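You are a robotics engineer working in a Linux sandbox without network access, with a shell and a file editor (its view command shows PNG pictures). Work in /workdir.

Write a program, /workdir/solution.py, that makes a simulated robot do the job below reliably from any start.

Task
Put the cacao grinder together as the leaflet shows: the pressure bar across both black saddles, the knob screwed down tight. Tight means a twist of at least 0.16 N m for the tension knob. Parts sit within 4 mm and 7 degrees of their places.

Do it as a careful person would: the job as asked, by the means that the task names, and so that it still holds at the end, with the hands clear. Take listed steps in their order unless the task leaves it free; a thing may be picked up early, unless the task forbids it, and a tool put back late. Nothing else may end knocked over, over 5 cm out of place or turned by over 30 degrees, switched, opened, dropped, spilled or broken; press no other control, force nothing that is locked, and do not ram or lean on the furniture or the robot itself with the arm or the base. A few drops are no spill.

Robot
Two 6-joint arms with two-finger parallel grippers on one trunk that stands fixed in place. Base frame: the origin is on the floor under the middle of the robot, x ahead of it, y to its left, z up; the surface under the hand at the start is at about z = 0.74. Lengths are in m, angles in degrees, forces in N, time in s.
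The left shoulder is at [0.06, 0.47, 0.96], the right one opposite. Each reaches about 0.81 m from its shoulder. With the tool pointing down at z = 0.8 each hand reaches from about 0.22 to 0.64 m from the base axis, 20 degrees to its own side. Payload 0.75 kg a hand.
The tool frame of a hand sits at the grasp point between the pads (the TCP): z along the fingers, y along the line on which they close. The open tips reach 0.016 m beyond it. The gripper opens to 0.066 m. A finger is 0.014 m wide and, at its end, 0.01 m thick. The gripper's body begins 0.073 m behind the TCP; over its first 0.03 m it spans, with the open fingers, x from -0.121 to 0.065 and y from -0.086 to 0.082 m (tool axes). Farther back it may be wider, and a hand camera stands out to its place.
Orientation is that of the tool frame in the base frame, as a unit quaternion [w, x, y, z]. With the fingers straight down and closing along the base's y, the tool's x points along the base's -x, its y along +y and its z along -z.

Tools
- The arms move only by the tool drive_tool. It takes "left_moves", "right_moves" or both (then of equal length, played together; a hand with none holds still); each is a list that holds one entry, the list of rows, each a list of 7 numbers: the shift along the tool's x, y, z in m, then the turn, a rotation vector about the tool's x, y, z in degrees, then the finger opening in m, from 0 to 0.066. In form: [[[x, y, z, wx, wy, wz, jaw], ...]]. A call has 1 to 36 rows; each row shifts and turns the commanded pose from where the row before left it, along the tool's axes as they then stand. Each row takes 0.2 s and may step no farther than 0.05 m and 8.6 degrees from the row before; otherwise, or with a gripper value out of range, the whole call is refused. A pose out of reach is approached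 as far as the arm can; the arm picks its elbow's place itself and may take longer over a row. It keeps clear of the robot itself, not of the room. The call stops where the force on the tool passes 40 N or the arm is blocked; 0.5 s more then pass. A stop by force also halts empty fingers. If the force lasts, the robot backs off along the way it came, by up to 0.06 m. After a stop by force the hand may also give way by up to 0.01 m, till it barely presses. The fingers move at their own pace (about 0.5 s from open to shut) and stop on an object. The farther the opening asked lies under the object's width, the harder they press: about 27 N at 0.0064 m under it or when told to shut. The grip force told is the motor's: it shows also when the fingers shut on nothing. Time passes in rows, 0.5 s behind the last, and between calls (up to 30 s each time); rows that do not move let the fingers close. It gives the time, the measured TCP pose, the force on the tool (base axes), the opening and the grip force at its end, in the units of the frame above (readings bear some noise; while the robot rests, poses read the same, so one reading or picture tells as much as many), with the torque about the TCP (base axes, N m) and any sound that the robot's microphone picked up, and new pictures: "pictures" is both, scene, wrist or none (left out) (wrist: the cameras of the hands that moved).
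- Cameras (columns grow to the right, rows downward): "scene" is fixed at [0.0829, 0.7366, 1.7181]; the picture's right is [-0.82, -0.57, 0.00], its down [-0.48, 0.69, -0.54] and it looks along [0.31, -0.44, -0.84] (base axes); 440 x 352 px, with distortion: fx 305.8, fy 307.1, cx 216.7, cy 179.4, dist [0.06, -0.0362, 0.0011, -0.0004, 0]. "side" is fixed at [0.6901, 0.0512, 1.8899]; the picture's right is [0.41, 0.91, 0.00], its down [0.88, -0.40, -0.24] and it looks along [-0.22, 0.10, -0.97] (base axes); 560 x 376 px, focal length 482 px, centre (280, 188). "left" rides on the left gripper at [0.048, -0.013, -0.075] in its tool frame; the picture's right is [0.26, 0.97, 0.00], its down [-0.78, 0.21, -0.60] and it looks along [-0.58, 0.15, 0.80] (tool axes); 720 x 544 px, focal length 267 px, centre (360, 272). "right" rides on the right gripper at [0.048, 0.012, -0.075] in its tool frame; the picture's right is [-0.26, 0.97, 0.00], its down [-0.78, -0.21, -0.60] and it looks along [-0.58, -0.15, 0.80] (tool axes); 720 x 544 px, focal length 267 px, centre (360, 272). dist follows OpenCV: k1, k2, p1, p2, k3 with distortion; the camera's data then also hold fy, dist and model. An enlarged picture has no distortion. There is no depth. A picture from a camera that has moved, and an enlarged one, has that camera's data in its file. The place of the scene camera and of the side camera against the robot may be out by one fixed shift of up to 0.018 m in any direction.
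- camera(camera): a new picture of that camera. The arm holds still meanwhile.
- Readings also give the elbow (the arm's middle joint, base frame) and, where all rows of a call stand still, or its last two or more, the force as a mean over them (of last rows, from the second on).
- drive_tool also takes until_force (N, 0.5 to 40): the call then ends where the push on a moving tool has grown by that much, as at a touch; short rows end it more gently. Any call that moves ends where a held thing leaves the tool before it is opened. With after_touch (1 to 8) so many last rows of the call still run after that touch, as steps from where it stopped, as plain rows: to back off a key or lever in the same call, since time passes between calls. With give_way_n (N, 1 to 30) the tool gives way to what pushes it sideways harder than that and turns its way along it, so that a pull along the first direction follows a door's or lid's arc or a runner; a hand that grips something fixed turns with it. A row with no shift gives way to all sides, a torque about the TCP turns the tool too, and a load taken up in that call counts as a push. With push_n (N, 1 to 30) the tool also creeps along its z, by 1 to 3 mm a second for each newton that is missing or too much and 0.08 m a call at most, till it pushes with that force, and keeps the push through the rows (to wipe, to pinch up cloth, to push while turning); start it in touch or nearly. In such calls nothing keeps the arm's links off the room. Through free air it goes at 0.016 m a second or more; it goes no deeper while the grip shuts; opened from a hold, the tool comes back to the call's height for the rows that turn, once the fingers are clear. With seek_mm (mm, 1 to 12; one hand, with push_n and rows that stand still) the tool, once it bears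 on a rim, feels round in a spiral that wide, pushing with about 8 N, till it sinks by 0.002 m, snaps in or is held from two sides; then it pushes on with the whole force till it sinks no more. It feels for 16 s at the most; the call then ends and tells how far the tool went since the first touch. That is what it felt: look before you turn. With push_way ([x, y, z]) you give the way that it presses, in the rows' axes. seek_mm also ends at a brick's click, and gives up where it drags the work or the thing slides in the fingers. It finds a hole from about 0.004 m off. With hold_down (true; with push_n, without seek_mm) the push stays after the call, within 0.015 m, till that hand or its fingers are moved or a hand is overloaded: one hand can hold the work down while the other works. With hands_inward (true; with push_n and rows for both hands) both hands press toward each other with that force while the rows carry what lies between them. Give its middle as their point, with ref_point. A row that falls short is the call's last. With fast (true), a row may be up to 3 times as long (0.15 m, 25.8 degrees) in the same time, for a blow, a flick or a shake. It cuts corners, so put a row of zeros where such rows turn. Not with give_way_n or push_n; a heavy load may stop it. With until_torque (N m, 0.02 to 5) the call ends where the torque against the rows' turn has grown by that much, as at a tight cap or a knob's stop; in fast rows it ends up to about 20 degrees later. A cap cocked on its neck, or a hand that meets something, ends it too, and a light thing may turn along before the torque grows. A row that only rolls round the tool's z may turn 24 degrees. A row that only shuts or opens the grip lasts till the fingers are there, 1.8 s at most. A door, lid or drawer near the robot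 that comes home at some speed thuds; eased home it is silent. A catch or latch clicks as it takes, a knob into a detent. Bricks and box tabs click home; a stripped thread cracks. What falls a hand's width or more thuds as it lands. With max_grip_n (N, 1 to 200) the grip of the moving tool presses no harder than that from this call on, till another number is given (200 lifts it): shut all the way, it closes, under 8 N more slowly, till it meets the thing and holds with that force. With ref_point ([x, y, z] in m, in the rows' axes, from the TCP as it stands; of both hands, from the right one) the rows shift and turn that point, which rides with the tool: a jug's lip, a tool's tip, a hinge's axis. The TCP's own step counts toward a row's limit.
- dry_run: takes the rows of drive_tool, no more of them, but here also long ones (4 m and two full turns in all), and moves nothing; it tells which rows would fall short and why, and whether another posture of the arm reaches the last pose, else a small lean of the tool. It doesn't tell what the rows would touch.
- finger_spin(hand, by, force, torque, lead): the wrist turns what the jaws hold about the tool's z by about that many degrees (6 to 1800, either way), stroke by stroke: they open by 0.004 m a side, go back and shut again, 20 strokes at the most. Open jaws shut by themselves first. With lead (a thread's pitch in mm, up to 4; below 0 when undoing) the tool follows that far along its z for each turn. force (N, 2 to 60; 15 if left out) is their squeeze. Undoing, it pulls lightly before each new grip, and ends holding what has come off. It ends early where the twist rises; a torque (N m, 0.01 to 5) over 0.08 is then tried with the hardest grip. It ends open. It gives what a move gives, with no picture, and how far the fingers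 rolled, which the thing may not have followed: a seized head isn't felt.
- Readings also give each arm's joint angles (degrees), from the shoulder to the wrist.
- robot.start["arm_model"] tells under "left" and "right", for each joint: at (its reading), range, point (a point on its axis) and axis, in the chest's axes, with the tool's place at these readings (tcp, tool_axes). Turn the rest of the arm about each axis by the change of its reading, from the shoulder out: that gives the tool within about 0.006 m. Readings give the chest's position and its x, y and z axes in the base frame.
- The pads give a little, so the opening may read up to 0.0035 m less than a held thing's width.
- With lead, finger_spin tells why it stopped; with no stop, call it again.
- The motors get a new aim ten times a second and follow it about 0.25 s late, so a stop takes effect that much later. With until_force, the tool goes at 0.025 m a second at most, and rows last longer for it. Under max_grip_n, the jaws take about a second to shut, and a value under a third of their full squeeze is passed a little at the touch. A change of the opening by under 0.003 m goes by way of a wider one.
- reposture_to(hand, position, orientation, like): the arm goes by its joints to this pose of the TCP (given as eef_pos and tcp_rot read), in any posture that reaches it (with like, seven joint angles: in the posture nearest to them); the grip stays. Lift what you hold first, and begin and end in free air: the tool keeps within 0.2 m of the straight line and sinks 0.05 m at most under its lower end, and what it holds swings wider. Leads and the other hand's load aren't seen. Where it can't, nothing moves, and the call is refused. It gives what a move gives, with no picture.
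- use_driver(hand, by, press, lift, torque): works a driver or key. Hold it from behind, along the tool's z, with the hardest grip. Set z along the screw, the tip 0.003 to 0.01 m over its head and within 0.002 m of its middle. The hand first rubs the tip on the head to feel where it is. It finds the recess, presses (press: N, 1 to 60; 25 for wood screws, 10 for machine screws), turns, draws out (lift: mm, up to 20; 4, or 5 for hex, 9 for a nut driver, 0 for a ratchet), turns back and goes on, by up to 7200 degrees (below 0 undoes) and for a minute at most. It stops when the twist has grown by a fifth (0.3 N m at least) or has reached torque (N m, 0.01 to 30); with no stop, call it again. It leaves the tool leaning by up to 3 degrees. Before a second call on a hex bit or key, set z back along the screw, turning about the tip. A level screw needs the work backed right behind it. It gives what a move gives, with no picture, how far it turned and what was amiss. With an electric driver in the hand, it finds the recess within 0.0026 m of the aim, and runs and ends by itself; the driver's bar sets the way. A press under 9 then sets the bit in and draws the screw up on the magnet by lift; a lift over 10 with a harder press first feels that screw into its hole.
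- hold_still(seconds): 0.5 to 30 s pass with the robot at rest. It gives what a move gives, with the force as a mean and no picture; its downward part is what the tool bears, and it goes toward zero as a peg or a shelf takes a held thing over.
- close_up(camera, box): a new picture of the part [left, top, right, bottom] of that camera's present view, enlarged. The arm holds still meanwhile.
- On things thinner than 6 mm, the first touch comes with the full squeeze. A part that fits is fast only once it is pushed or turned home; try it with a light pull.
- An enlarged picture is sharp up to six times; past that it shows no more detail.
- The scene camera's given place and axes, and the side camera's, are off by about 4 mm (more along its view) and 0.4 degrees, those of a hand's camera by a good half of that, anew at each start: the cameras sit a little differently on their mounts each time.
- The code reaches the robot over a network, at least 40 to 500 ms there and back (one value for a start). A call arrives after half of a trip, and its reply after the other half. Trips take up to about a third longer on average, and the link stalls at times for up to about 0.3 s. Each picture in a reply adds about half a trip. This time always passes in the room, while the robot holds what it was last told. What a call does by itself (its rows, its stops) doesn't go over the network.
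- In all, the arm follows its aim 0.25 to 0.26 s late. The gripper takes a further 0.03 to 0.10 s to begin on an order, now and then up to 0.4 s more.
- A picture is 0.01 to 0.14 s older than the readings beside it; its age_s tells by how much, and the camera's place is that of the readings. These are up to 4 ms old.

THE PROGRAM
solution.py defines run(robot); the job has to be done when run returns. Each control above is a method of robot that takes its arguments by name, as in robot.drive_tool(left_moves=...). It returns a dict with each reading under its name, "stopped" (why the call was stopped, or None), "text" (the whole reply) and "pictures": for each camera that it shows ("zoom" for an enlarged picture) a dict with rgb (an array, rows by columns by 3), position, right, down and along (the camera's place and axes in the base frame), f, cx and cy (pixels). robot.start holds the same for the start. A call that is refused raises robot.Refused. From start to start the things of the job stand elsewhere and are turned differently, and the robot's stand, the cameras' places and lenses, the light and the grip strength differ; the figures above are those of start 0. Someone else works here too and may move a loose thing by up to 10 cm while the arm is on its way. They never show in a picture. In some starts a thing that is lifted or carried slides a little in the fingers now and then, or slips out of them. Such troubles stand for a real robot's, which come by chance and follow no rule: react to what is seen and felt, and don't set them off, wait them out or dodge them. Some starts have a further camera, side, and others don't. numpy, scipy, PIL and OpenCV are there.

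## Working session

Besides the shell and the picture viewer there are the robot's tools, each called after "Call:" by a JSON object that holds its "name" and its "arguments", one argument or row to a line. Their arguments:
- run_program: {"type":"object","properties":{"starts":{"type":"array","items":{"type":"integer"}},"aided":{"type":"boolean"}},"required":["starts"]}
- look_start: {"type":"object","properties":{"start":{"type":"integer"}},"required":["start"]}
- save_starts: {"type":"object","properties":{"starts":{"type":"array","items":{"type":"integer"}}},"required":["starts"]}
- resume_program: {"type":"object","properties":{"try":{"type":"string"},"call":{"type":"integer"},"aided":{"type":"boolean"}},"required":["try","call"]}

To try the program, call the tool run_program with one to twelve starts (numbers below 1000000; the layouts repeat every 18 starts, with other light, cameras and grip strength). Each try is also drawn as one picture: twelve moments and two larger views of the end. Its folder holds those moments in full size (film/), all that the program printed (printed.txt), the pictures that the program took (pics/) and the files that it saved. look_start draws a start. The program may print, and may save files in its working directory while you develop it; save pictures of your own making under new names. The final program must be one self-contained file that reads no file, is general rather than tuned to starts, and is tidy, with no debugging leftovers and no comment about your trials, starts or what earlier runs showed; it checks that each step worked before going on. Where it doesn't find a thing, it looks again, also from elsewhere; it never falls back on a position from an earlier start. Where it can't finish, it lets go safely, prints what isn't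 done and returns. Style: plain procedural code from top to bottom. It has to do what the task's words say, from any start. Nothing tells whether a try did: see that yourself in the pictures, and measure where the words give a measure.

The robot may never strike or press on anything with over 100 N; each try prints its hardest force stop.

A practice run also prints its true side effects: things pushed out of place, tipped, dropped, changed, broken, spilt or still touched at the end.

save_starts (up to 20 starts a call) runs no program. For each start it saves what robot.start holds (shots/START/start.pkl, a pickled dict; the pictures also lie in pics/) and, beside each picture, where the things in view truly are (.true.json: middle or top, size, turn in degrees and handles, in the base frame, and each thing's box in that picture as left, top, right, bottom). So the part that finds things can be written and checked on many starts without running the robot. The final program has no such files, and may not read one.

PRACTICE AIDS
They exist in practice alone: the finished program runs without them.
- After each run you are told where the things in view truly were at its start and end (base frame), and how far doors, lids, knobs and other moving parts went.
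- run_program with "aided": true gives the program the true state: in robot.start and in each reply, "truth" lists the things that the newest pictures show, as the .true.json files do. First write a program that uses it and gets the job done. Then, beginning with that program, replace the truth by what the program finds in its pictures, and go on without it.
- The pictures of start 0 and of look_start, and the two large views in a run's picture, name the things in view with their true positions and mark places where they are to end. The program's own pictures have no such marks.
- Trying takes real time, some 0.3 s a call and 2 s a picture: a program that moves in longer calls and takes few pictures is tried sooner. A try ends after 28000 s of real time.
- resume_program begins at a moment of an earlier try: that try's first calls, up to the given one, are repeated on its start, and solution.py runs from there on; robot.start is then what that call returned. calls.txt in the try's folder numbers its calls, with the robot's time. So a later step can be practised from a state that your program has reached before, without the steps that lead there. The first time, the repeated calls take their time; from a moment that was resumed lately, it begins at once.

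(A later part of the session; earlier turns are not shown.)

```bash
cd /workdir && cat src/p7_plan.py
```

```text
# ---------------------------------------------------------------- room for the hand
# The room is a stack of height maps with 1 mm cells, in which everything is grown by each of the clearances.

MAP_CORNER, MAP_SIZE = np.array([0.08, -0.62]), np.array([840, 1680])
CLEARANCES = (20, 12, 8, 5, 3, 2, 1, 0, -1)
CRAMP = dict(zip(CLEARANCES, (0, 0.05, 0.2, 0.6, 1.6, 3.5, 8, 18, np.inf)))
SPARE = 9 * MM


def cells(points):
    return ((points[..., :2] - MAP_CORNER) / MM).astype(np.int32).clip(0, MAP_SIZE - 1)


def top_view(thing):
    """The map's cells around the thing, and its height in each, in tenths of a mm."""
    if "top" not in thing or thing["top"][0] is not thing["pose"]:
        rims = carry(thing["pose"], thing["shape"]["edges"][:, :3])
        low, high = cells(rims.min(0)), cells(rims.max(0)) + 1
        eye = middle(thing) + 200 * UP
        spots = (np.stack(np.mgrid[low[0]:high[0], low[1]:high[1]], -1) + 0.5) * MM + MAP_CORNER
        rays = np.dstack([spots, 0 * spots[..., 0]]).reshape(-1, 3) - eye
        depth = [first_hit(thing["shape"], thing["pose"], eye, part) for part in np.array_split(rays, len(rays) // 4000 + 1)]
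        heights = eye[2] * (1 - np.concatenate(depth).clip(0, 1)).reshape(spots.shape[:2])
        np.maximum.at(heights, tuple((cells(rims) - low).T), rims[:, 2])
        thing["top"] = thing["pose"], np.s_[low[0]:high[0], low[1]:high[1]], np.uint16(heights * 1e4)
    return thing["top"][1:]


def make_room(things, without=()):
    """The room among the things. The robot's stand and what lies well beyond the board count as taken."""
    board = named(things, "board")[0]
    corners = board["shape"]["corners"] - 2 * MM * np.sign(board["shape"]["corners"])
    outline = cv2.convexHull(cells(carry(board["pose"], corners))[:, ::-1].copy())
    surface = cv2.fillConvexPoly(np.full(MAP_SIZE, TABLE * 1e4, np.uint16), outline, BOARD_TOP * 1e4)
    tops = np.zeros(MAP_SIZE, np.uint16)
    for thing in things:
        if thing is not board and not any(thing is other for other in without):
            area, heights = top_view(thing)
            tops[area] = np.maximum(tops[area], heights)
    tops[:cells(np.array([0.2, 0]))[0]] = 8350
    tops[:, outline[..., 0].max() + 190:] = tops[outline[..., 1].max() + 170:] = 20000
    room = [np.maximum(tops, cv2.erode(surface, np.ones((3, 3))) + 5).ravel()]
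    for clearance, less in zip(CLEARANCES[-3::-1], CLEARANCES[-2::-1]):
        kernel = cv2.getStructuringElement(cv2.MORPH_ELLIPSE * (clearance != 2), (2 * (clearance - less) + 1,) * 2)
        tops, surface = cv2.dilate(tops, kernel), cv2.dilate(surface, kernel) if clearance <= 5 else surface
        room.insert(0, np.maximum(tops + 7 * clearance, surface + 12).ravel())
    return room


def clearance(room, points):
    """The clearance in mm of each set of points: 0 if they graze something, -1 if they lie inside it."""
    result = np.full(len(points), CLEARANCES[0])
    owner, where = np.repeat(np.arange(len(points)), points.shape[1]), cells(points).reshape(-1, 2)
    where, height = where[:, 0] * MAP_SIZE[1] + where[:, 1], points[..., 2].ravel() * 1e4
    for level, less in zip(room, CLEARANCES[1:]):
        hit = np.flatnonzero(height < level[where])
        owner, where, height = owner[hit], where[hit], height[hit]
        result[owner] = less
    return result


def skin(solids, spacing):
    """Points spread over the edges and faces of the solids."""
    points = []
    for solid in solids:
        rims = solid["edges"][:, :3]
        grid = np.meshgrid(*[np.linspace(a, b, int((b - a) / spacing) + 2) for a, b in zip(rims.min(0), rims.max(0))])
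        grid = np.stack(grid, -1).reshape(-1, 3)
        points += [solid["corners"], rims, grid[np.abs(depth_inside(solid, grid) - 0.3 * spacing) < 0.31 * spacing]]
    points = np.vstack(points)
    return np.float32(points[np.unique(np.round(points / spacing), axis=0, return_index=True)[1]])


def hand_skin():
    """Points on the shut hand, and by what share of the opening each moves along y."""
    grown = [hull((solid["corners"] + 4 * MM * np.sign(solid["corners"] - solid["corners"].mean(0))) / MM) for solid in HAND_BODY]
    palm = skin(grown[:3], 6 * MM)
    palm = palm[(palm[:, 2] > np.where(palm[:, 0] < -0.034, -0.09, -0.072)) & (np.abs(palm[:, 1]) < 0.04)]
    parts = [(palm, 0), (skin(grown[:5], 14 * MM), 0), (skin(grown[5:], 24 * MM), 0)]
    for side in (1, -1):
        fine, coarse = skin(finger(side, 0)[:1], 3 * MM), skin(finger(side, 0), 8 * MM)
        parts += [(points, side / 2) for points in (fine[fine[:, 2] > 0], coarse[coarse[:, 2] <= 0], finger(side, 0)[0]["corners"])]
    return np.float32(np.vstack([points for points, _ in parts])), np.concatenate([[share] * len(points) for points, share in parts])


HAND_POINTS, HAND_SHARES = hand_skin()


@functools.cache
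def hand_points(opening, shut=None):
    """Points on the hand at this opening (mm), and on the fingertips at a second one."""
    sets = [HAND_POINTS + np.outer(HAND_SHARES, [0, width * MM, 0]) for width in (opening, shut or opening)]
    return np.float32(np.vstack([sets[0], sets[1][HAND_POINTS[:, 2] > (0 if shut else 1)]]))


@functools.cache
def part_points(name):
    """Points on the part with its holes filled."""
    return skin([{**solid, "hole": None} for solid in SHAPES[name]["solids"]], max(4 * MM, SHAPES[name]["reach"] / 14))


def clearance_at(room, poses, points):
    poses = np.float32(poses)
    return np.concatenate([clearance(room, points @ part[:, :3, :3].transpose(0, 2, 1) + part[:, None, :3, 3])
                           for part in np.array_split(poses, len(poses) * len(points) // 200000 + 1)])


def forearm_clearance(room, arm, poses, q):
    """The clearance under the forearm, for tool poses and their joint angles."""
    heading, rise = np.radians(-arm["side"] * q[:, 0]), np.arctan2(UPPER_ARM[2], UPPER_ARM[0]) - np.radians(q[:, 1])
    out = np.stack([np.cos(heading), np.sin(heading), 0 * heading], 1)
    elbow = SHOULDER * [1, arm["side"], 1] + norm(UPPER_ARM) * (out * np.cos(rise)[:, None] + np.outer(np.sin(rise), UP))
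    line = np.linspace(elbow, poses[:, :3, 3] - HAND * poses[:, :3, 2], 12, axis=1)
    across = np.cross(out, UP)[:, None]
    return clearance(room, np.hstack([line - 0.042 * UP + k * across for k in (-0.026, 0, 0.026)]))


# ---------------------------------------------------------------- choosing grips
# A grip is the tool's pose in the part's frame. It is listed by its point of contact, the direction in which the
# fingers close, the part's width there, the least reach of the tips beyond the contact and a cost. Grips that cost
# MAKESHIFT or more only serve to fetch a part from an awkward place.

X, Y, Z = np.eye(3)
MAKESHIFT = 4
GRIPS = {
    "base": [((0, 0, 85), Y, 17.6, 9, 0)],
    "drum": [((0, 0, 43), Y, 31.5, 5, 0)],
    "ring": [((0, 0, 4), Y, 32, 1, 0), ((0, 0, 6), Y, 32, 1, 4)],
    "cradle": [((0, 0, 52), X, 45.5, 2.5, 0), ((16, 0, 52), Y, 25.8, 2.5, 1.5), ((0, 26, 53), X, 15.8, 2.5, 3)],
    "runner": [((0, 0, 0), Y, 52, 2.5, 0), ((0, 0, 8), Y, 52, 2.5, 2), ((17, 0, 0), Z, 32.6, 2.5, 1.5)],
    "saddle": [((0, 0, 32), Y, 15.8, 1, 0), ((14, 0, 32), Y, 15.8, 1, 1), ((0, 0, 32), X, 53.2, 1, 0.7),
               ((0, 0, 12), X, 53.2, 1, 4), ((0, 0, 32.2), Z, 11.5, 1, 4)],
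    "scraper": [((0, 0, 70), X, 42, 1, 0), ((0, 0, 70), Y, 13.6, 2.5, 0)]
               + [((0, 0, 70), rot(*skew) @ X, width, 1, 4 + (width - 42) / 4) for sign in (1, -1)
                  for skew, width in (((0, 20 * sign, 0), 45), ((0, 0, 17 * sign), 44), ((0, 0, 34 * sign), 46))]
               + [((0, 0, z), rot(y=skew) @ X, width, 1, 4 + abs(skew) / 20) for z in (20, 44)
                  for skew, width in ((0, 36.4), (20, 45), (-20, 45), (36, 57), (-36, 57))],
    "bar": [((0, 0, 5), Y, 22, 1, 0), ((22, 0, 5), Y, 22, 1, 0.6), ((50, 0, 5), Y, 22, 1, 4), ((22, 0, 5), Z, 10, 2.5, 4)],
    "seat": [((0, 0, 4), Y, 26, 1, 0), ((0, 0, 6), Y, 26, 1, 4)],
    "spring": [((0, 0, 10), Y, 18.4, 1, 0)],
    "knob": [((0, 0, 19), X, 37, 2.5, 0)],
}
# Where on the pad the contact lies: how far from its middle, how far from its tip, and at what cost.
TOUCHES = ((0, 9, 0), (0, 5, 0.15), (0, 2.5, 0.5), (0, 1, 1.2), (3.3, 1, 1.8), (-3.3, 1, 1.8))
PAD = np.array([3.4, 0, 16.4]) * MM
RELAY_COST = 5.0
STRETCH = (25, 40, 62), (3, 1.5, 0)  # elbow angles and their costs: a stretched arm moves in jerks
MASSES = {"drum": 0.93, "runner": 0.19, "cradle": 0.1}
LET_GO_ABOVE = {"drum": [4 * MM], "ring": [6 * MM], "runner": [0, 8 * MM]}  # where the shaft's tip would meet the palm
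# The tilts in which a part may be let go on the board, each with a cost and its period about the vertical.
LAY_DOWN = {
    "runner": [((0, 90, 0), 0, 180)], "cradle": [((0, 0, 0), 0, 180)], "bar": [((0, 0, 0), 0, 180), ((35, 0, 0), 4, 360)],
    "ring": [((0, 0, 0), 0, 1), ((30, 0, 0), 4, 360)], "seat": [((0, 0, 0), 0, 1), ((35, 0, 0), 4, 360)],
    "spring": [((0, 0, 0), 0, 1), ((15, 0, 0), 4, 360)], "knob": [((0, 0, 0), 0, 72), ((180, 0, 0), 0, 72)],
    "saddle": [((0, 0, 0), 0, 180), ((90, 0, 0), 0, 360), ((0, 90, 0), 1, 360), ((70, 0, 0), 4, 360)],
    "scraper": [((85.6, 0, 0), 0, 360), ((0, 87.5, 0), 1, 360), ((85.6, 0, 0), 4, 360), ((70, 0, 0), 5, 360)],
}


@functools.cache
def symmetries(name):
    period = {"cradle": 180, "saddle": 180, "scraper": 180, "bar": 180, "knob": 72}.get(name, 15)
    turns = [turn(z=yaw) for yaw in range(0, 360, period)]
    flip = nudge(np.r_[0, 0, 0, np.pi, 0, 0], SHAPES[name]["middle"])
    return np.array(turns + [T @ flip for T in turns if name in ("ring", "runner", "bar", "seat", "spring")])


@functools.cache
def grips_of(name):
    """The grips in which the hand touches the part only with its pads; those of a family are turned alike."""
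    found, shape = {}, SHAPES[name]
    angles = np.arange(0, 360, 15 if name == "drum" else 7.5)
    for (point, axis, width, least, cost), sign, angle in itertools.product(GRIPS[name], (1, -1), angles):
        family = hash((*axis.round(2) * sign, angle // 15))
        R = swing(Y, axis) @ rot(y=angle) @ rot(z=90 - 90 * sign)
        for aside, depth, extra in (touch for touch in TOUCHES if touch[1] >= least):
            grip = frame(R, np.array(point) * MM - R @ (PAD + np.array([aside, 0, -depth]) * MM))
            key = min(map(tuple, (np.round(symmetries(name) @ grip, 4) + 0.0).reshape(-1, 16).tolist()))
            if key not in found:
                points = carry(grip, hand_points(width + 2.4))
                points = points[norm(points - shape["middle"], axis=1) < shape["reach"] + MM]
                clear = all((depth_inside(solid, points) < -0.9 * MM).all() for solid in shape["solids"])
                found[key] = clear and (grip, width * MM, cost + extra, family, cost >= MAKESHIFT)
    return dict(zip(("pose", "width", "cost", "family", "makeshift"), map(np.array, zip(*filter(None, found.values())))))


def strain(q):
    """A cost for joint angles near their limits; infinite beyond them."""
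    margin = np.minimum(q - LOWEST, HIGHEST - q)
    return np.where(within_limits(q), (np.maximum(1 - np.nan_to_num(margin) / 12, 0) ** 2).sum(-1) * 3, np.inf)


def hold_costs(arms, room, name, grips, poses, lift, shunned=()):
    """For each pose of the part, each arm and each grip: the cost of holding it there and this much higher.

    Also gives which of the part's symmetries has that cost. A hand turned like a shunned one costs more."""
    turned, widths = symmetries(name)[:, None] @ grips["pose"], grips["width"]
    best, which = np.full((len(poses), len(arms), len(widths)), np.inf), np.zeros((len(poses), len(arms), len(widths)), int)
    for index, pose in enumerate(poses):
        downward = pose[2, :3] @ turned[..., :3, :3]
        twins, kinds = np.nonzero((downward[..., 2] < -0.3) & (np.abs(downward[..., 1]) < 0.55))
        tools = pose @ turned[twins, kinds]
        joints = [rough_joints(arm, tools) for arm in arms]
        costs = np.array([np.maximum(strain(q), strain(rough_joints(arm, shift(z=lift) @ tools))) for arm, q in zip(arms, joints)])
        costs += np.interp(tools[:, 2, 2], (-1, -0.69, -0.3), (0, 0.7, 9)) + 8 * tools[:, 2, 1] ** 2
        costs += np.interp(np.nan_to_num(joints)[..., 2], *STRETCH)
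        costs += sum(4 * ((tools * tool)[:, :3, :3].sum((1, 2)) > 2.85) for tool in shunned)
        for width in set(widths):
            own = np.flatnonzero((widths[kinds] == width) & np.isfinite(costs.min(0)))
            if len(own):
                points = hand_points(round((width + SPARE) / MM), round(width / MM))
                costs[:, own] += [CRAMP[free] for free in clearance_at(room, tools[own], points)]
        for k, (arm, q, cost) in enumerate(zip(arms, joints, costs)):
            own = np.flatnonzero(np.isfinite(cost))
            cost[own] += np.where(forearm_clearance(room, arm, tools[own], q[own]) < 20, np.inf, 0)
            order = own[np.argsort(-cost[own])]
            best[index, k, kinds[order]], which[index, k, kinds[order]] = cost[order], twins[order]
    return best, which


def pick_costs(arms, things, thing):
    """For each arm and each grip: the cost of taking the thing where it lies, and the symmetry for it."""
    name, room = thing["name"], make_room(things, [thing])
    lift = lift_to_clear(room, name, thing["pose"]) + 0.02
    costs, twins = hold_costs(arms, room, name, grips_of(name), [thing["pose"]], lift, thing.get("failed grips", ()))
    return costs[0] + grips_of(name)["cost"], twins[0]


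def lift_to_clear(room, name, pose):
    """How far the part must be raised from this pose to be above all that stands around it."""
    lifts = np.arange(0, 0.25, 2 * MM)
    return lifts[np.argmax(clearance_at(room, [shift(z=lift) @ pose for lift in lifts], part_points(name)) >= 3)]


def free_places(arms, room, board, name):
    """Poses, spread over the board, in which the part would stand clear of everything, and their costs."""
    shape, places, costs = SHAPES[name], [], []
    spots = np.stack(np.mgrid[-0.41:0.42:0.015, -0.17:0.18:0.015], -1).reshape(-1, 2)
    spots = carry(board["pose"], np.column_stack([spots, 0 * spots[:, 0]]))
    around = np.float32([(r * np.cos(a), r * np.sin(a), 0.01) for r in (0.03, 0.05, 0.08) for a in np.arange(12) * np.pi / 6])
    roomy = np.mean([clearance(room, spots[:, None] + step) for step in around[:, None]], axis=0)
    far = np.max([norm(spots - SHOULDER * [1, arm["side"], 1], axis=1) for arm in arms], axis=0)
    roomy -= 40 * np.maximum(far - 0.65, 0).clip(0, 0.1)
    for tilt, cost, period in LAY_DOWN[name]:
        for yaw in range(0, period, 15 if name == "cradle" else 30):
            height, count = (BOARD_TOP, 14) if cost < MAKESHIFT else (BOARD_TOP + 4 * MM, 5)
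            poses = np.repeat([resting(shape, rot(z=yaw) @ rot(*tilt), (0, 0), height)], len(spots), 0)
            outline = carry(poses[0], shape["corners"])
            outline = spots[:, None] + outline + 12 * MM * unit(outline * [1, 1, 0])
            poses[:, :2, 3] += spots[:, :2]
            free = clearance_at(room, shift(z=1.5 * MM) @ poses, part_points(name)[::3])
            good = (free >= 8) & ((surface_at(board, outline) == BOARD_TOP).mean(1) > (0.6 if name == "cradle" else 0.99))
            chosen = []
            for i in np.argsort(-free - roomy, kind="stable"):
                if good[i] and (not chosen or norm(spots[chosen] - spots[i], axis=1).min() > (0.025 if name == "cradle" else 0.05)):
                    chosen.append(i)
            places += list(poses[chosen[:count]])
            costs += [cost] * len(chosen[:count])
    return places, np.array(costs)


def best_of_families(grips, costs, count=40):
    """The cheapest grips, one of a family."""
    order = np.argsort(costs)[:np.isfinite(costs).sum()]
    return order[np.sort(np.unique(grips["family"][order], return_index=True)[1])][:count]


def seat_costs(arms, things, thing, goals):
    """The poses in which the thing may be let go over the goals, how high each is, and the costs of holding it there."""
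    name, grips, room = thing["name"], grips_of(thing["name"]), make_room(things, [thing])
    drops = np.repeat(LET_GO_ABOVE.get(name, [0]), len(goals))
    targets = [shift(z=drop) @ goal for drop, goal in zip(drops, itertools.cycle(goals))]
    costs, twins = hold_costs(arms, room, name, grips, targets, lift_to_clear(room, name, targets[0]) + 0.012)
    costs[..., grips["makeshift"]] = np.inf
    if name == "knob":  # a slanting hand can turn it only a little way
        costs += np.interp(np.degrees(np.arccos(-grips["pose"][:, 2, 2].clip(-1, 1))), (0, 25, 60), (0, 5, 25))
    return targets, drops, costs + (drops - drops[0])[:, None, None] / (3 * MM), twins


def plan_move(arms, things, thing, later=None):
    """The best way to begin bringing the thing to its seat, directly or by way of the board.

    Given the things as they will stand later, it is only put within easy reach for then."""
    goals = seats(thing["name"], later or things)[0]
    if thing["name"] == "drum":
        return plan_drum(arms, things, thing, goals[0])
    name, grips = thing["name"], grips_of(thing["name"])
    pick, pick_twins = pick_costs(arms, things, thing)
    targets, drops, costs, twins = seat_costs(arms, later or things, thing, goals)
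    onward = np.zeros(len(drops))
    if (later or (pick + costs).min() > RELAY_COST + 2) and np.isfinite(pick.min()) and np.isfinite(costs.min()):
        used = np.unique(np.concatenate([best_of_families(grips, each) for each in (*pick, *(costs.min(0) + grips["cost"]))]))
        grips, room = {key: column[used] for key, column in grips.items()}, make_room(things + (later or []), [thing])
        places, lay = free_places(arms, room, named(things, "board")[0], name)
        more, more_twins = hold_costs(arms, room, name, grips, places, 0.03)
        pick, pick_twins, targets = pick[:, used], pick_twins[:, used], targets + places
        costs, twins = np.vstack([costs[..., used], more]), np.vstack([twins[..., used], more_twins])
        onward = np.r_[onward, np.full(len(places), np.inf)]
        for _ in range(3):
            again = (more + (costs + onward[:, None, None]).min(0) + grips["cost"]).min((1, 2), initial=np.inf)
            onward[len(drops):] = RELAY_COST + lay + np.where(lay < MAKESHIFT, again, again.min(initial=np.inf) + RELAY_COST)
        onward[:len(drops)] = np.inf if later else 0
    total = pick + costs + onward[:, None, None]
    target, k, kind = np.unravel_index(total.argmin(), total.shape)
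    return {"cost": total.min(), "arm": arms[k], "thing": thing, "grip": grips["pose"][kind], "width": grips["width"][kind],
            "from": thing["pose"] @ symmetries(name)[pick_twins[k, kind]], "final": target < len(drops),
            "to": targets[target] @ symmetries(name)[twins[target, k, kind]], "drop": drops[target] if target < len(drops) else 0}


def heavy_path(arm, start, places, hold):
    """Joint angles that take the drum, turned as at start, through the places, and its last pose; or None.

    The shoulder can't raise the drum far out. There the elbow works alone, and the slanting hand swings round the
    drum's axis to make up for the wrist's arc."""
    arm = {**arm, "load": MASSES["drum"]}
    way = np.sign(np.cross(places[0] - SHOULDER * [1, arm["side"], 1], (start @ inv(hold))[:3, 2])[2]) or 1
    turns = np.array([frame(rot(z=way * yaw) @ start[:3, :3]) for yaw in np.arange(0, 180, 0.5)])
    path, index, shoulder = [], 0, None
    for place in places:
        joints = rough_joints(arm, frame(p=place) @ turns @ inv(hold))
        if path and overloaded(arm, path[-1]):
            index = max(index - 16, 0)
            index += np.argmax(joints[index:, 1] > shoulder - 0.05)
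            if not joints[index, 1] > shoulder - 0.05:
                return None
        if not within_limits(joints[index]):
            return None
        shoulder = joints[index, 1]
        path.append(joints_for(arm, frame(p=place) @ turns[index] @ inv(hold)))
    return path, frame(p=places[-1]) @ turns[index]


def drum_places(room, start, goal):
    """The drum's way straight up from start and across, till it hangs above the goal."""
    top = goal[:3, 3] + (lift_to_clear(room, "drum", goal) + 0.012) * UP
    corner = np.r_[start[:2, 3], top[2]]
    return np.vstack([np.linspace(start[:3, 3], corner, 22), np.linspace(corner, top, 14)[1:]])


def plan_drum(arms, things, drum, goal):
    """The grip in which the drum is easiest to carry to the goal."""
    room, best, drop = make_room(things, [drum]), {"cost": np.inf, "thing": drum}, LET_GO_ABOVE["drum"][0]
    goal = shift(z=drop) @ goal
    places = drum_places(room, drum["pose"], goal)
    places = np.vstack([places, np.linspace(places[-1], goal[:3, 3], 14)[1:]])
    grips = zip(*(grips_of("drum")[key] for key in ("pose", "width", "cost")))
    for arm, (grip, width, cost), twin in itertools.product(arms, grips, symmetries("drum")):
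        start = drum["pose"] @ twin
        if 20 < np.degrees(np.arccos(-grip[2, 2])) < 50 and within_limits(rough_joints(arm, start @ grip)):
            path, end = heavy_path(arm, start, places, inv(grip)) or (None, None)
            if path:
                steps = np.abs(np.diff(path, axis=0))
                cost += strain(np.array(path)).max() + 3 * (1 + grip[2, 2]) + steps[:, 3:].sum() / 200 + steps.max() / 10
                cost += max(60 - min(q[2] for q in path), 0) / 12
                if cost < best["cost"]:
                    cost += CRAMP[clearance_at(room, [tool_pose(arm, q) for q in path], hand_points(41)).min()]
                if cost < best["cost"]:
                    best = {"cost": cost, "arm": arm, "thing": drum, "grip": grip, "width": width, "from": start,
                            "final": True, "to": end, "drop": drop}
    return best


def seats(name, things):
    """The poses in the grinder at which a part of this kind is still missing, and the thing that they ride on."""
    base = named(things, "base")[0]
    done = [thing for thing in things if thing.get("seated")]
    if name in ("runner", "saddle", "scraper"):
        carrier = named(done, "cradle")[0]
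        spot = {"runner": shift(50.6 * MM, 0, 21.2 * MM) @ turn(y=90), "saddle": shift(50.6 * MM, 0, 25.2 * MM),
                "scraper": shift(0, 62.7 * MM, -3.2 * MM) @ turn(z=90)}[name]
        poses = [carrier["pose"] @ turn(z=yaw) @ spot for yaw in (0, 180)]
        return [T for T in poses if all(gap(T, other["pose"])[0] > 0.05 for other in named(done, name))], carrier
    height = {"drum": 74, "ring": 124, "cradle": 91, "bar": 154, "seat": 164 + 28 * len(named(done, "seat")),
              "spring": 172, "knob": 208}[name]
    return [base["pose"] @ shift(z=height * MM) @ turn(z=yaw) for yaw in range(0, 72 if name == "knob" else 1, 18)], base


STEPS = ("drum", "ring", "cradle", "runner", "runner", "saddle", "saddle", "scraper", "scraper", "bar", "seat", "spring",
         "seat", "knob")


def loose(things, *names):
    return [thing for thing in named(things, *(names or STEPS)) if not thing.get("seated")]


def foreseen(things, name):
    """The things as they will stand when the first part of this kind is due."""
    for step in STEPS[:STEPS.index(name)]:
        for part in loose(things, step)[:1]:
            seated = {**part, "pose": seats(step, things)[0][0], "seated": True}
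            things = [seated if thing is part else thing for thing in things]
    return things


def plan_fetch(arms, things):
    """The move for a part that is much easier to get at now than when it is due, or None."""
    for thing in loose(things, "ring", *STEPS[3:]):
        later = foreseen(things, thing["name"])
        then = pick_costs(arms, later, thing)[0].min()
        if then > RELAY_COST + 3 and pick_costs(arms, things, thing)[0].min() < min(then - 3, 30):
            plan = plan_move(arms, things, thing, later)
            if np.isfinite(plan["cost"]):
                return plan
    return None


def hardship(arms, things, parts):
    """How hard it is to get at these parts, to reach the runners' seats and to work over the shaft."""
    later, runner = foreseen(things, "runner"), make_thing("runner", np.eye(4))
    costs = [seat_costs(arms, later, runner, [goal])[2].min() for goal in seats("runner", later)[0]]
    costs += [min(pick_costs(arms, each, part)[0].min() for each in (things, foreseen(things, part["name"]))) for part in parts]
    stretch = norm((named(things, "base")[0]["pose"][:3, 3] - SHOULDER)[:2])
    return np.minimum(costs, 100).sum() + 200 * max(stretch - 0.51, 0)


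def plan_pull(arms, things):
    """Where to pull the base, if it bars the way to parts behind it or stands too far out.

    Gives the things as they will then stand, those that are in the way, and the tool's pose on the shaft or None."""
    base, arm = named(things, "base")[0], arms[0]
    near = [part for part in loose(things, "ring", *STEPS[3:]) if norm(middle(part) - middle(base)) < 0.27]
    parts = [part for part in near if pick_costs(arms, things, part)[0].min() > 9]
    best, room = (hardship(arms, things, parts), (things, [], None)), make_room(things, [base])
    tools = (base["pose"] @ symmetries("base")[:, None] @ grips_of("base")["pose"]).reshape(-1, 4, 4)
    tools = tools[(np.abs(tools[:, 2, 2] + 0.58) < 0.14) & np.isfinite(strain(rough_joints(arm, tools)))]
    for distance, heading in itertools.product((0.045, 0.065, 0.085, 0.105), range(120, 211, 15)):
        if best[0] < 10 + 100 * distance:
            break
        way = rot(z=heading) @ X * distance
        steps = np.array([frame(p=share * way) for share in (0.25, 0.5, 0.75, 1)])
        hit = [thing for thing in all_but(things, base) if any(depth_inside(base["shape"]["solids"][0], carry(
            inv(step @ base["pose"]) @ thing["pose"], thing["shape"]["edges"][::5, :3])).max() > -5 * MM for step in steps)]
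        if len(loose(hit, "ring", *STEPS[3:])) == len(hit):
            pulls = np.array([strain(rough_joints(arm, step @ tools)) + [CRAMP[free] for free in clearance_at(
                room, step @ tools, hand_points(36))] for step in (np.eye(4), shift(z=0.04), steps[-1])]).max(0)
            pulls += 4 * (tools[:, :3, 1] @ unit(way)) ** 2 + 4 * np.maximum(tools[:, 2, 2] + 0.6, 0)
            later = [{**base, "pose": steps[-1] @ base["pose"]} if thing is base else thing for thing in things]
            cost = 10 + 100 * distance + 6 * len(hit) + pulls.min()
            if cost < best[0]:
                best = min(best, (cost + hardship(arms, later, parts), (later, hit, tools[pulls.argmin()])), key=lambda pair: pair[0])
    return best[1]
```

```bash
cd /workdir && cat src/p2_parts.py src/p0_head.py; cp -r src bak/src_ctx11
```

```text
# ---------------------------------------------------------------- the parts and the hand
# In the grinder's frame x runs along the runners' axles, the front looks along -y and z = 0 is its foot.

def square(half, z0, z1, bevel=0.0):
    return block((-half, half), (-half, half), (z0, z1), bevel)


def base_shape():
    angle = np.radians(np.arange(0, 360, 9))
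    outline = np.stack([np.cos(angle), np.sin(angle)], 1)
    outline /= norm(outline, 3.7, axis=1, keepdims=True)
    body = hull([(*point * half, z) for half, z in ((99.9, 4.7), (98.3, 45), (96.8, 60.2), (89, 67.5))
                 for point in outline], smooth=True)
    return model(body, rod(72, 67.5, 72), *SHAFT["solids"])


def cradle_shape():
    solids = [pierced(block((-22.75, 22.75), (-12.9, 12.9), (40.6, 59), 0.35), square(7.46, 40.6, 59))]
    for s in (1, -1):
        solids.append(pierced(block((-7.9, 7.9), (s * 12.9, s * 86), (47, 58.9), 0.35),
                              block((-2.95, 2.95), (s * 43.86, s * 81.55), (47, 58.9))))
        for xs in ((s * 23.6, s * 32.45), (s * 68.9, s * 77.6)):
            foot = ((33.94, 0), (33.94, 8.75), (16.97, 15.8))
            prong = ((4.54, 15.8), (16.97, 15.8), (11.95, 41), (6.38, 41), (4.54, 37.8))
            solids.append(hull([(x, k * y, z) for x in xs for k in (1, -1) for y, z in foot], 0.35))
            solids += [hull([(x, k * y, z) for x in xs for y, z in prong], 0.35) for k in (1, -1)]
        solids += [block((s * 32.45, s * 68.9), (k * 28.4, k * 33.94), (0, 8.4), 0.35) for k in (1, -1)]
    return model(*solids)


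def finger(side, opening, grown=0.0):
    """The two solids of a finger in the tool frame, the opening in mm."""
    layers = (((-1.6, 8.4), (0, 1.8), 16.4 + grown), ((-19.9, 18.4), (5.2, 25.4), -34.6), ((-26, 30), (6, 29), -47),
              ((-28, 30), (7, 29), -57), ((-23, 21), (8, 29), -73))
    return [hull([(x + i * grown, side * (opening / 2 + y + j * grown), z) for xs, ys, z in part
                  for i, x in zip((-1, 1), xs) for j, y in zip((-1, 1), ys)]) for part in (layers[:2], layers[1:])]


SHAFT = model(rod(8.8, 72, 122.8), square(5.9, 122.8, 164.5), square(4.4, 164.5, 166.5), rod(3.85, 166.5, 206.3),
              rod(2.95, 206.3, 208))
SHAPES = {
    "base": base_shape(),
    "drum": model(pierced(rod(95, 0, 71.6), rod(93.3, 0, 71.6)), pierced(rod(93.3, 0, 13.2), rod(9.3, 0, 13.2)),
                  pierced(rod(15.75, 13.2, 48.8), rod(9.3, 13.2, 48.8)), pierced(rod(15.15, 48.8, 50), rod(9.3, 48.8, 50))),
    "ring": model(pierced(rod(16, 0, 8), rod(9, 1, 7), rod(9.9, 0, 8))),
    "cradle": cradle_shape(),
    "runner": model(rod(26, -16.3, 16.3, 2), rod(4, -26.5, 26.5, 0.8)),
    "saddle": model(block((-26.6, 26.6), (-7.9, 7.9), (26.5, 38), 0.8),
                    *[block((s * 18.65, s * 26.65), (-4, 4), (0, 26.5), 0.6) for s in (1, -1)]),
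    "scraper": model(block((-21, 21), (-6.8, 6.8), (62.1, 78), 1.2), block((-18.2, 18.2), (-2, 2), (0, 62.1), 0.5)),
    "bar": model(pierced(hull([(x, k * y, z) for x in (-68, 68) for k in (1, -1) for y, z in ((10.25, 0), (11, 0.75), (11, 9.25), (10.25, 10))]),
                         square(6.3, 1.3, 8.7), square(7.6, 0, 10))),
    "seat": model(pierced(rod(13, 0, 8), rod(4.4, 0.8, 7.2), rod(5.2, 0, 8))),
    "spring": model(pierced(rod(9.2, 0, 20, 1), rod(6.8, 0, 20))),
    "knob": model(star(17.8, 1.75, 5, 12.5, 25, 1.7), rod(9.9, 0, 12.5)),
    "board": model(block((-420, 420), (-180, 180), (-14, 0), 1.5)),
    "holder": model(block((-25, 25), (-38.5, 38.5), (0, 40))),
    "rest": model(block((-70, 70), (-24, 24), (0, 9))),
}
HAND_BODY = [block((-30, 20), (-84, 82), (-103, -74)), block((40, 64), (-24, 24), (-92, -68)),
             block((-41, -30), (-30, 30), (-103, -85)), block((-119, -78), (-23, 23), (-130, -95)),
             block((-78, -30), (-18, 18), (-125, -103)), block((-42, 28), (-30, 30), (-230, -103))]
"""Puts the cacao grinder together, steering by the hand cameras and shape models of the parts."""
import functools
import itertools

import cv2
import numpy as np
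from scipy.spatial import ConvexHull
from scipy.spatial.transform import Rotation

cv2.setNumThreads(1)
MM = 0.001
UP = np.array([0.0, 0.0, 1.0])
inv = np.linalg.inv
norm = np.linalg.norm


# ---------------------------------------------------------------- poses

def rot(x=0.0, y=0.0, z=0.0):
    """Rotation matrix of a rotation vector in degrees."""
    return cv2.Rodrigues(np.radians([x, y, z]))[0]


def rotvec(R):
    return Rotation.from_matrix(R[:3, :3]).as_rotvec(degrees=True)


def frame(R=None, p=(0, 0, 0)):
    T = np.eye(4)
    if R is not None:
        T[:3, :3] = R
    T[:3, 3] = p
    return T


def shift(x=0.0, y=0.0, z=0.0):
    return frame(p=(x, y, z))


def turn(x=0.0, y=0.0, z=0.0):
    return frame(rot(x, y, z))


def carry(T, points):
    return np.asarray(points) @ T[:3, :3].T + T[:3, 3]


def unit(v):
    return v / np.maximum(norm(v, axis=-1, keepdims=True), 1e-12)


def gap(A, B):
    """Distance and angle between two poses."""
    return norm(A[:3, 3] - B[:3, 3]), norm(rotvec(A[:3, :3].T @ B[:3, :3]))


def swing(a, b):
    """The shortest rotation that takes direction a to direction b."""
    axis = np.cross(a, b)
    if norm(axis) < 1e-9 and np.dot(a, b) < 0:
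        axis = np.cross(a, [0.3, 0.5, 0.8])
    return rot(*unit(axis) * np.degrees(np.arctan2(norm(np.cross(a, b)), np.dot(a, b))))
```

```bash
cd /workdir && cat dev/harness.py; cat dev/f2.py; python dev/f2.py 039; df -h . | tail -1
```

```text
"""Dev harness: logging, checkpoints. exec'd into solution's globals after src."""
import pickle,os,time,sys
np.set_printoptions(precision=2,suppress=True,linewidth=200)
LOG=open('log.txt','w'); CALLS=[0]; NOW=[0.0]; PIC=[0]; LAST={}
def log(*a): print(f'[{CALLS[0]} {NOW[0]:.0f}]',*a,file=LOG,flush=True)
class Proxy:
    def __init__(s,r): s._r=r; s.start=r.start; s.Refused=r.Refused
    def __getattr__(s,n):
        f=getattr(s._r,n)
        def g(**k):
            CALLS[0]+=1; r=f(**k); NOW[0]=r.get('t',NOW[0])
            if r.get('truth'): LAST['truth']=r['truth']
            if r.get('stopped'): log('STOPPED',n,r['stopped'])
            t=r.get('text','')
            for line in t.split('\n'):
                if 'sound' in line or 'heard' in line or 'microphone' in line: log('SOUND',line)
            return r
        return g
def d6(T,p=None):
    p=np.zeros(3) if p is None else p
    return f'{((carry(T,p)-p)*1000).round(1)} {rotvec(T).round(1)}'
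def overlay(tag,views,scenes,blockers=()):
    for v in views:
        im=v['rgb'].copy()
        for scene,col in scenes:
            P,_,_,_=seen_edges(v,scene,list(blockers)+v.get('blockers',[]),500)
            for u in project(v,P): cv2.circle(im,(int(u[0]*16),int(u[1]*16)),12,col,-1,cv2.LINE_AA,4)
        os.makedirs('ov',exist_ok=True); PIC[0]+=1; cv2.imwrite(f'ov/{CALLS[0]:03d}_{PIC[0]}_{tag}.jpg',im[...,::-1],[1,88])
def wrap(name):
    def deco(f):
        real=globals()[name]; globals()[name]=lambda *a,**k:f(real,*a,**k)
    return deco
def strip(t): return {k:v for k,v in t.items() if k not in('top',) and (k!='shape' or t['name']=='leaflet')}
def dump_case(tag,views,things,**more):
    os.makedirs('cases',exist_ok=True)
    V=[{'jpg':cv2.imencode('.png',v['rgb'])[1],**{k:v[k] for k in('pose','f','centre','tool','opening','q','torque')},'hand':v['arm']['hand']} for v in views]
    pickle.dump((V,[strip(t) for t in things],more),open(f'cases/{CALLS[0]:03d}_{tag}.pkl','wb'))
@wrap('refit')
def _(real,thing,views,things,prior,reach):
    pose,share=real(thing,views,things,prior,reach)
    log('  refit',thing['name'],d6(pose@inv(thing['pose']),middle(thing)),round(share,2)); return pose,share
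@wrap('fit_lying')
def _(real,*a):
    r=real(*a); LAST['share']=r[0]; return r
@wrap('check_lying')
def _(real,thing,views,things):
    dump_case('lying_'+thing['name'],views,things,index=[t is thing for t in things].index(True))
    T=thing['pose']; r=real(thing,views,things)
    if r is not None: log('  lying',thing['name'],d6(r@inv(T),middle(thing)),'vs flat',d6(r@inv(thing['pose']),middle(thing)),round(LAST['share'],2))
    overlay('lying_'+thing['name'],views,[([(thing['shape'],T if r is None else r)],(255,0,255))],placed(all_but(things,thing))); return r
@wrap('check_hold')
def _(real,arm,views,things):
    h=arm['hold']; dump_case('hold_'+arm['held']['name'],views,things,hold=h,index=[t is arm['held'] for t in things].index(True))
    r=real(arm,views,things); log('  hold change (tool axes)',d6(arm['hold']@inv(h),PAD),r)
    overlay('hold_'+arm['held']['name'],views,[(placed([arm['held']]),(255,0,255))]); return r
@wrap('check_carrier')
def _(real,carrier,views,things):
    T=carrier['pose']; dump_case('carrier',views,things); r=real(carrier,views,things); log('  carrier',carrier['name'],d6(carrier['pose']@inv(T),T[:3,3]+0.15*UP*(carrier['name']=='base')),r)
    overlay('carrier',views,[(placed([carrier]+[t for t in things if t.get('seated') and t is not carrier]),(0,255,255))],placed(all_but(things))); return r
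@wrap('settle')
def _(real,arm,T,point,*a,**k):
    e=lambda:((carry(tool_pose(arm),point)-carry(T,point))*1000).round(1)
    e0,c=e(),CALLS[0]; r=real(arm,T,point,*a,**k); log('  settle',e0,'->',e(),rotvec(tool_pose(arm)@inv(T)).round(1),CALLS[0]-c); return r
@wrap('move_vertically')
def _(real,arm,T,*a,**k):
    r=real(arm,T,*a,**k); log('   vert z',round(T[2,3]*1000,1),((carry(tool_pose(arm),PAD)-carry(T,PAD))*1000).round(1),'F',arm['reply'][arm['hand']+'_wrist_force'],'w',round(arm['opening']*1000,1),'lag',(arm['aim']-arm['q']).round(1)); return r
@wrap('set_jaw')
def _(real,arm,o):
    r=real(arm,o); log('  jaw',round(o*1000,1),round(arm['opening']*1000,1),arm['reply'][arm['hand']+'_gripper_force']); return r
@wrap('grasp')
def _(real,arm):
    s=globals()['send']; W=[]
    def spy(*a,**k):
        r=s(*a,**k); W.append((round(arm['opening']*1000,1),arm['reply'][arm['hand']+'_gripper_force'])); return r
    globals()['send']=spy; real(arm); globals()['send']=s; log('  jaw 0 ',W)
@wrap('order')
def _(real,arm,aim):
    T=tool_pose(arm); real(arm,aim); d=(tool_pose(arm)-T)[:3,3]*1000
    if norm(d)>1: log('  order moved',d.round(1))
@wrap('travel')
def _(real,arm,things,T):
    r=real(arm,things,T); log('  travel',arm['hand'],r,d6(tool_pose(arm)@inv(T),T[:3,3]),'q',arm['q'].round()); return r
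@wrap('lower')
def _(real,arm,target,point,*a):
    r=real(arm,target,point,*a); log('  lower',(-offset(arm,above(arm,target,0),point)*[1e3,1e3,1e3,1,1,1]).round(1),'F',arm['reply'][arm['hand']+'_wrist_force']); LAST['lower']=target,point; return r
@wrap('feel_in')
def _(real,arm):
    r=real(arm); target,point=LAST['lower']; log('  felt',(-offset(arm,above(arm,target,0),point)*[1e3,1e3,1e3,1,1,1]).round(1),'w',round(arm['opening']*1000,1)); return r
def checkpoint(arms,things,**more):
    os.makedirs('cp',exist_ok=True)
    A=[{k:v for k,v in a.items() if k not in('robot','reply','held')} for a in arms]
    pickle.dump((A,[strip(t) for t in things],more,CALLS[0]),open(f'cp/{CALLS[0]}.pkl','wb')); log('CHECKPOINT',CALLS[0],more)
def restore(robot,path):
    A,things,more,CALLS[0]=pickle.load(open(path,'rb'))
    for t in things: t.setdefault('shape',SHAPES.get(t['name']))
    for a in A: a.update(robot=robot,held=None)
    return A,things,more
def preloaded(robot):
    s=int(os.getcwd().split('start')[-1]); E,P=pickle.load(open(f'/workdir/dev/cal/{s}.pkl','rb')); X=pickle.load(open(f'/workdir/dev/cal/pre{s}.pkl','rb'))
    arms=[make_arm(robot,h) for h in('left','right')]
    for a in arms: a.update(X[0][a['hand']]); sync(a,ready_joints(a))
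    things=X[1]
    for t in things: t.setdefault('shape',SHAPES.get(t['name']))
    return arms,things
def tilt(T): return round(np.degrees(np.arccos(min(1,-T[2,2]))))*(1 if T[2,0]>0 else -1)

def true_near(thing):
    L=[t for t in LAST.get('truth',[]) if t['name'].split()[-1]==thing['name']]
    return min(([round(c*1000) for c in t['centre']]+[t.get('tilt'),t.get('yaw')] for t in L),key=lambda c:norm(np.array(c[:3])/1000-middle(thing)),default=None)
@wrap('carry_out')
def _(real,p,arms,things):
    x=p['thing']; log('PLAN',x['name'],p['arm']['hand'],round(p['cost'],1),'final' if p['final'] else 'relay','tilt',tilt(p['from']@p['grip']),tilt(p['to']@p['grip']),'w',round(p['width']*1000),'from',(middle(x)*1000).round(),'to',(carry(p['to'],x['shape']['middle'])*1000).round(),'cpu',round(time.process_time()))
    r=real(p,arms,things); log('DONE' if r is None else 'TROUBLE',x['name'],r or '','seated' if x.get('seated') else '',true_near(x) or ''); return r
@wrap('pick_up')
def _(real,p,things):
    r=real(p,things); log(' pick',r); return r
@wrap('bring_over')
def _(real,p,things):
    r=real(p,things); log(' over',r); return r
@wrap('lay_down')
def _(real,*a):
    log('LAY DOWN'); return real(*a)
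@wrap('is_seated')
def _(real,arms,things,x,goal,views):
    r=real(arms,things,x,goal,views); v=LAST['view']; log(' is_seated',r); dump_case('seated_'+x['name'],[v],things,index=[t is x for t in things].index(True)); overlay('seated_'+x['name'],[v],[(placed([x]),(255,0,255))],placed(all_but(things,x))); return r
@wrap('enlarged')
def _(real,*a):
    T=tool_pose(a[0]); LAST['view']=real(*a); d=(tool_pose(a[0])-T)[:3,3]*1000
    if norm(d)>0.6: log('  crept',d.round(1))
    return LAST['view']
@wrap('look_at')
def _(real,arms,things,point,radius,earlier=()):
    r=real(arms,things,point,radius,earlier); log('  look_at',(point*1000).round(),round(radius*1000),len(r))
    if r: dump_case('look',r,things,point=point,radius=radius,tone=[(a['grey'],a['vivid']) for a in arms])
    return r
@wrap('inspect')
def _(real,arms,things,spot,names):
    n=len(things); real(arms,things,spot,names); log('INSPECT',(spot*1000).round(),names,'->',[(t['name'],(middle(t)*1000).round(),round(t['share'],2)) for t in things[n:]])
@wrap('find_parts')
def _(real,wide,views,things):
    n=len(things); real(wide,views,things); log('FOUND',[f"{t['name'][:4]} {(middle(t)[:2]*1000).round().astype(int)} {t.get('share',0):.2f}" for t in things[n:]],'missing',missing(things))
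@wrap('find_big_again')
def _(real,arms,things,thing):
    T=thing['pose']; r=real(arms,things,thing); log('BIG AGAIN',thing['name'],r,d6(thing['pose']@inv(T),T[:3,3])); return r
@wrap('pull_base')
def _(real,arms,things,tool,way):
    log('PULL',way*1000,tilt(tool)); f=globals()['follow']
    def spy(arm,path,pace=1,*a,**k):
        r=f(arm,path,pace,*a,**k)
        if pace==0.1: log('  pulled',r,d6(tool_pose(arm)@inv(tool),tool[:3,3]),arm['reply']['left_wrist_force'])
        return r
    globals()['follow']=spy; real(arms,things,tool,way); globals()['follow']=f
@wrap('survey')
def _(real,arms,*a):
    w,s=real(arms,*a); os.makedirs('cases',exist_ok=True)
    pickle.dump(([{'jpg':cv2.imencode('.jpg',v['rgb'],[1,97])[1],**{k:v[k] for k in('f','centre','opening','q','torque')},'hand':v['arm']['hand']} for v in w+s],{a['hand']:a['eye'] for a in arms}),open(f'cases/{CALLS[0]:03d}_survey.pkl','wb')); log('SURVEY'); return w,s


@wrap('stroke')
def _(real,arm,shaft,tool,start,end,*a,**k):
    r=real(arm,shaft,tool,start,end,*a,**k); log('  stroke',round(start),round(end),r,'T',arm['reply'][arm['hand']+'_torque'],'F',arm['reply'][arm['hand']+'_wrist_force'],'q6',round(arm['q'][5]),'at',(carry(inv(shaft)@tool_pose(arm),[0,0,0.008])*1000).round(1),'tilt',tilt(tool)); return r
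@wrap('turn_knob')
def _(real,arm,shaft,tool,span,idle):
    log(' knob truly',true_near({'name':'knob','shape':SHAPES['knob'],'pose':tool})); r=real(arm,shaft,tool,span,idle); log(' tight',r,idle); return r
@wrap('screw_down')
def _(real,arms,arm,knob,things):
    r=real(arms,arm,knob,things); log('SCREW',r,d6(inv(named(things,'base')[0]['pose'])@knob['pose'])); return r
@wrap('start_thread')
def _(real,*a):
    r=real(*a); log(' THREAD',r); return r
@wrap('is_home')
def _(real,p,things,target,point):
    r=real(p,things,target,point); log(' home' if r else ' NOT HOME',round(astray(p['arm'],target,point)*1000,1)); return r
@wrap('find_fixtures')
def _(real,w,v,things):
    real(w,v,things); log('FIXTURES',[(t['name'],(middle(t)*1000).round()) for t in named(things,'holder','rest')])

@wrap('board_end')
def _(real,*a):
    r=real(*a); log('board end',round(r*1000)); return r
@wrap('map_big_things')
def _(real,arms,*a):
    things,S=real(arms,*a); log('BIG',[(t['name'],(t['pose'][:2,3]*1000).round(),sum(s['thing'] is t and s['miss']<8 for s in S),sum(s['thing'] is t for s in S)) for t in things]); return things,S
def traced(name):
    @wrap(name)
    def _(real,*a):
        try: return real(*a)
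        except Exception:
            import traceback; log('EXCEPTION',traceback.format_exc()); raise
traced('work')
@wrap('fit_part')
def _(real,arms,things,name):
    checkpoint(arms,things,step=len(STEPS)-len(open_steps(things))); r=real(arms,things,name)
    if not r: log('GAVE UP',name)
    return r
@wrap('make_way')
def _(real,arms,things):
    checkpoint(arms,things,step=-1); return real(arms,things)

MOVES=open('moves.pkl','wb')
@wrap('send')
def _(real,arm,aims,pace=1.0,rest=0,**k):
    before=arm['q']; r=real(arm,aims,pace,rest,**k)
    if len(aims) and r:
        import inspect as I; pickle.dump(dict(call=CALLS[0],hand=arm['hand'],before=before,q=arm['q'],aim=arm['aim'],prev=aims[-2] if len(aims)>1 else None,way=arm['way'],load=arm['load'],pace=pace,torque=gravity_torque(arm,arm['q']),bare=gravity_torque({**arm,'load':0.0},arm['q']),lead=lead(arm,arm['q'],arm['way']),stack=[f.function for f in I.stack(0)[1:9] if f.function not in('_','<lambda>')]),MOVES); MOVES.flush()
    return r
import re,glob,numpy as np,sys
for f in sorted(glob.glob('/workdir/runs/03[7-9]*/log.txt')+glob.glob('/workdir/runs/04*/log.txt'))[int(sys.argv[1]):]:
    out=[];c=None;last=None
    for l in open(f):
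        m=re.search(r'refit (\w+) \[([^\]]*)\] \[([^\]]*)\]',l)
        if m: last=np.array(m.group(2).split(),float),np.array(m.group(3).split(),float)
        m=re.search(r'DONE (\w+) +seated \[([^\]]*)\]',l)
        if m:
            v=np.array(eval(m.group(2).replace('None','0')),float); n=m.group(1)
            if n=='cradle': c=v; out.append(f'cr {v[4]%90:.0f}')
            if n in('runner','saddle','scraper') and c is not None:
                d=v[:2]-c[:2]; out.append(f"{n[:2]} {np.hypot(*d):.0f}/{np.degrees(np.arctan2(d[1],d[0]))%90:.0f}({last[0][:2]@d/np.hypot(*d):+.1f})")
            if n=='bar': out.append(f'bar {v[4]%90:.0f}')
    print(f.split('/')[3][1:],' '.join(out))
/dev/vda        252G  8.4G   73G  11% /
```

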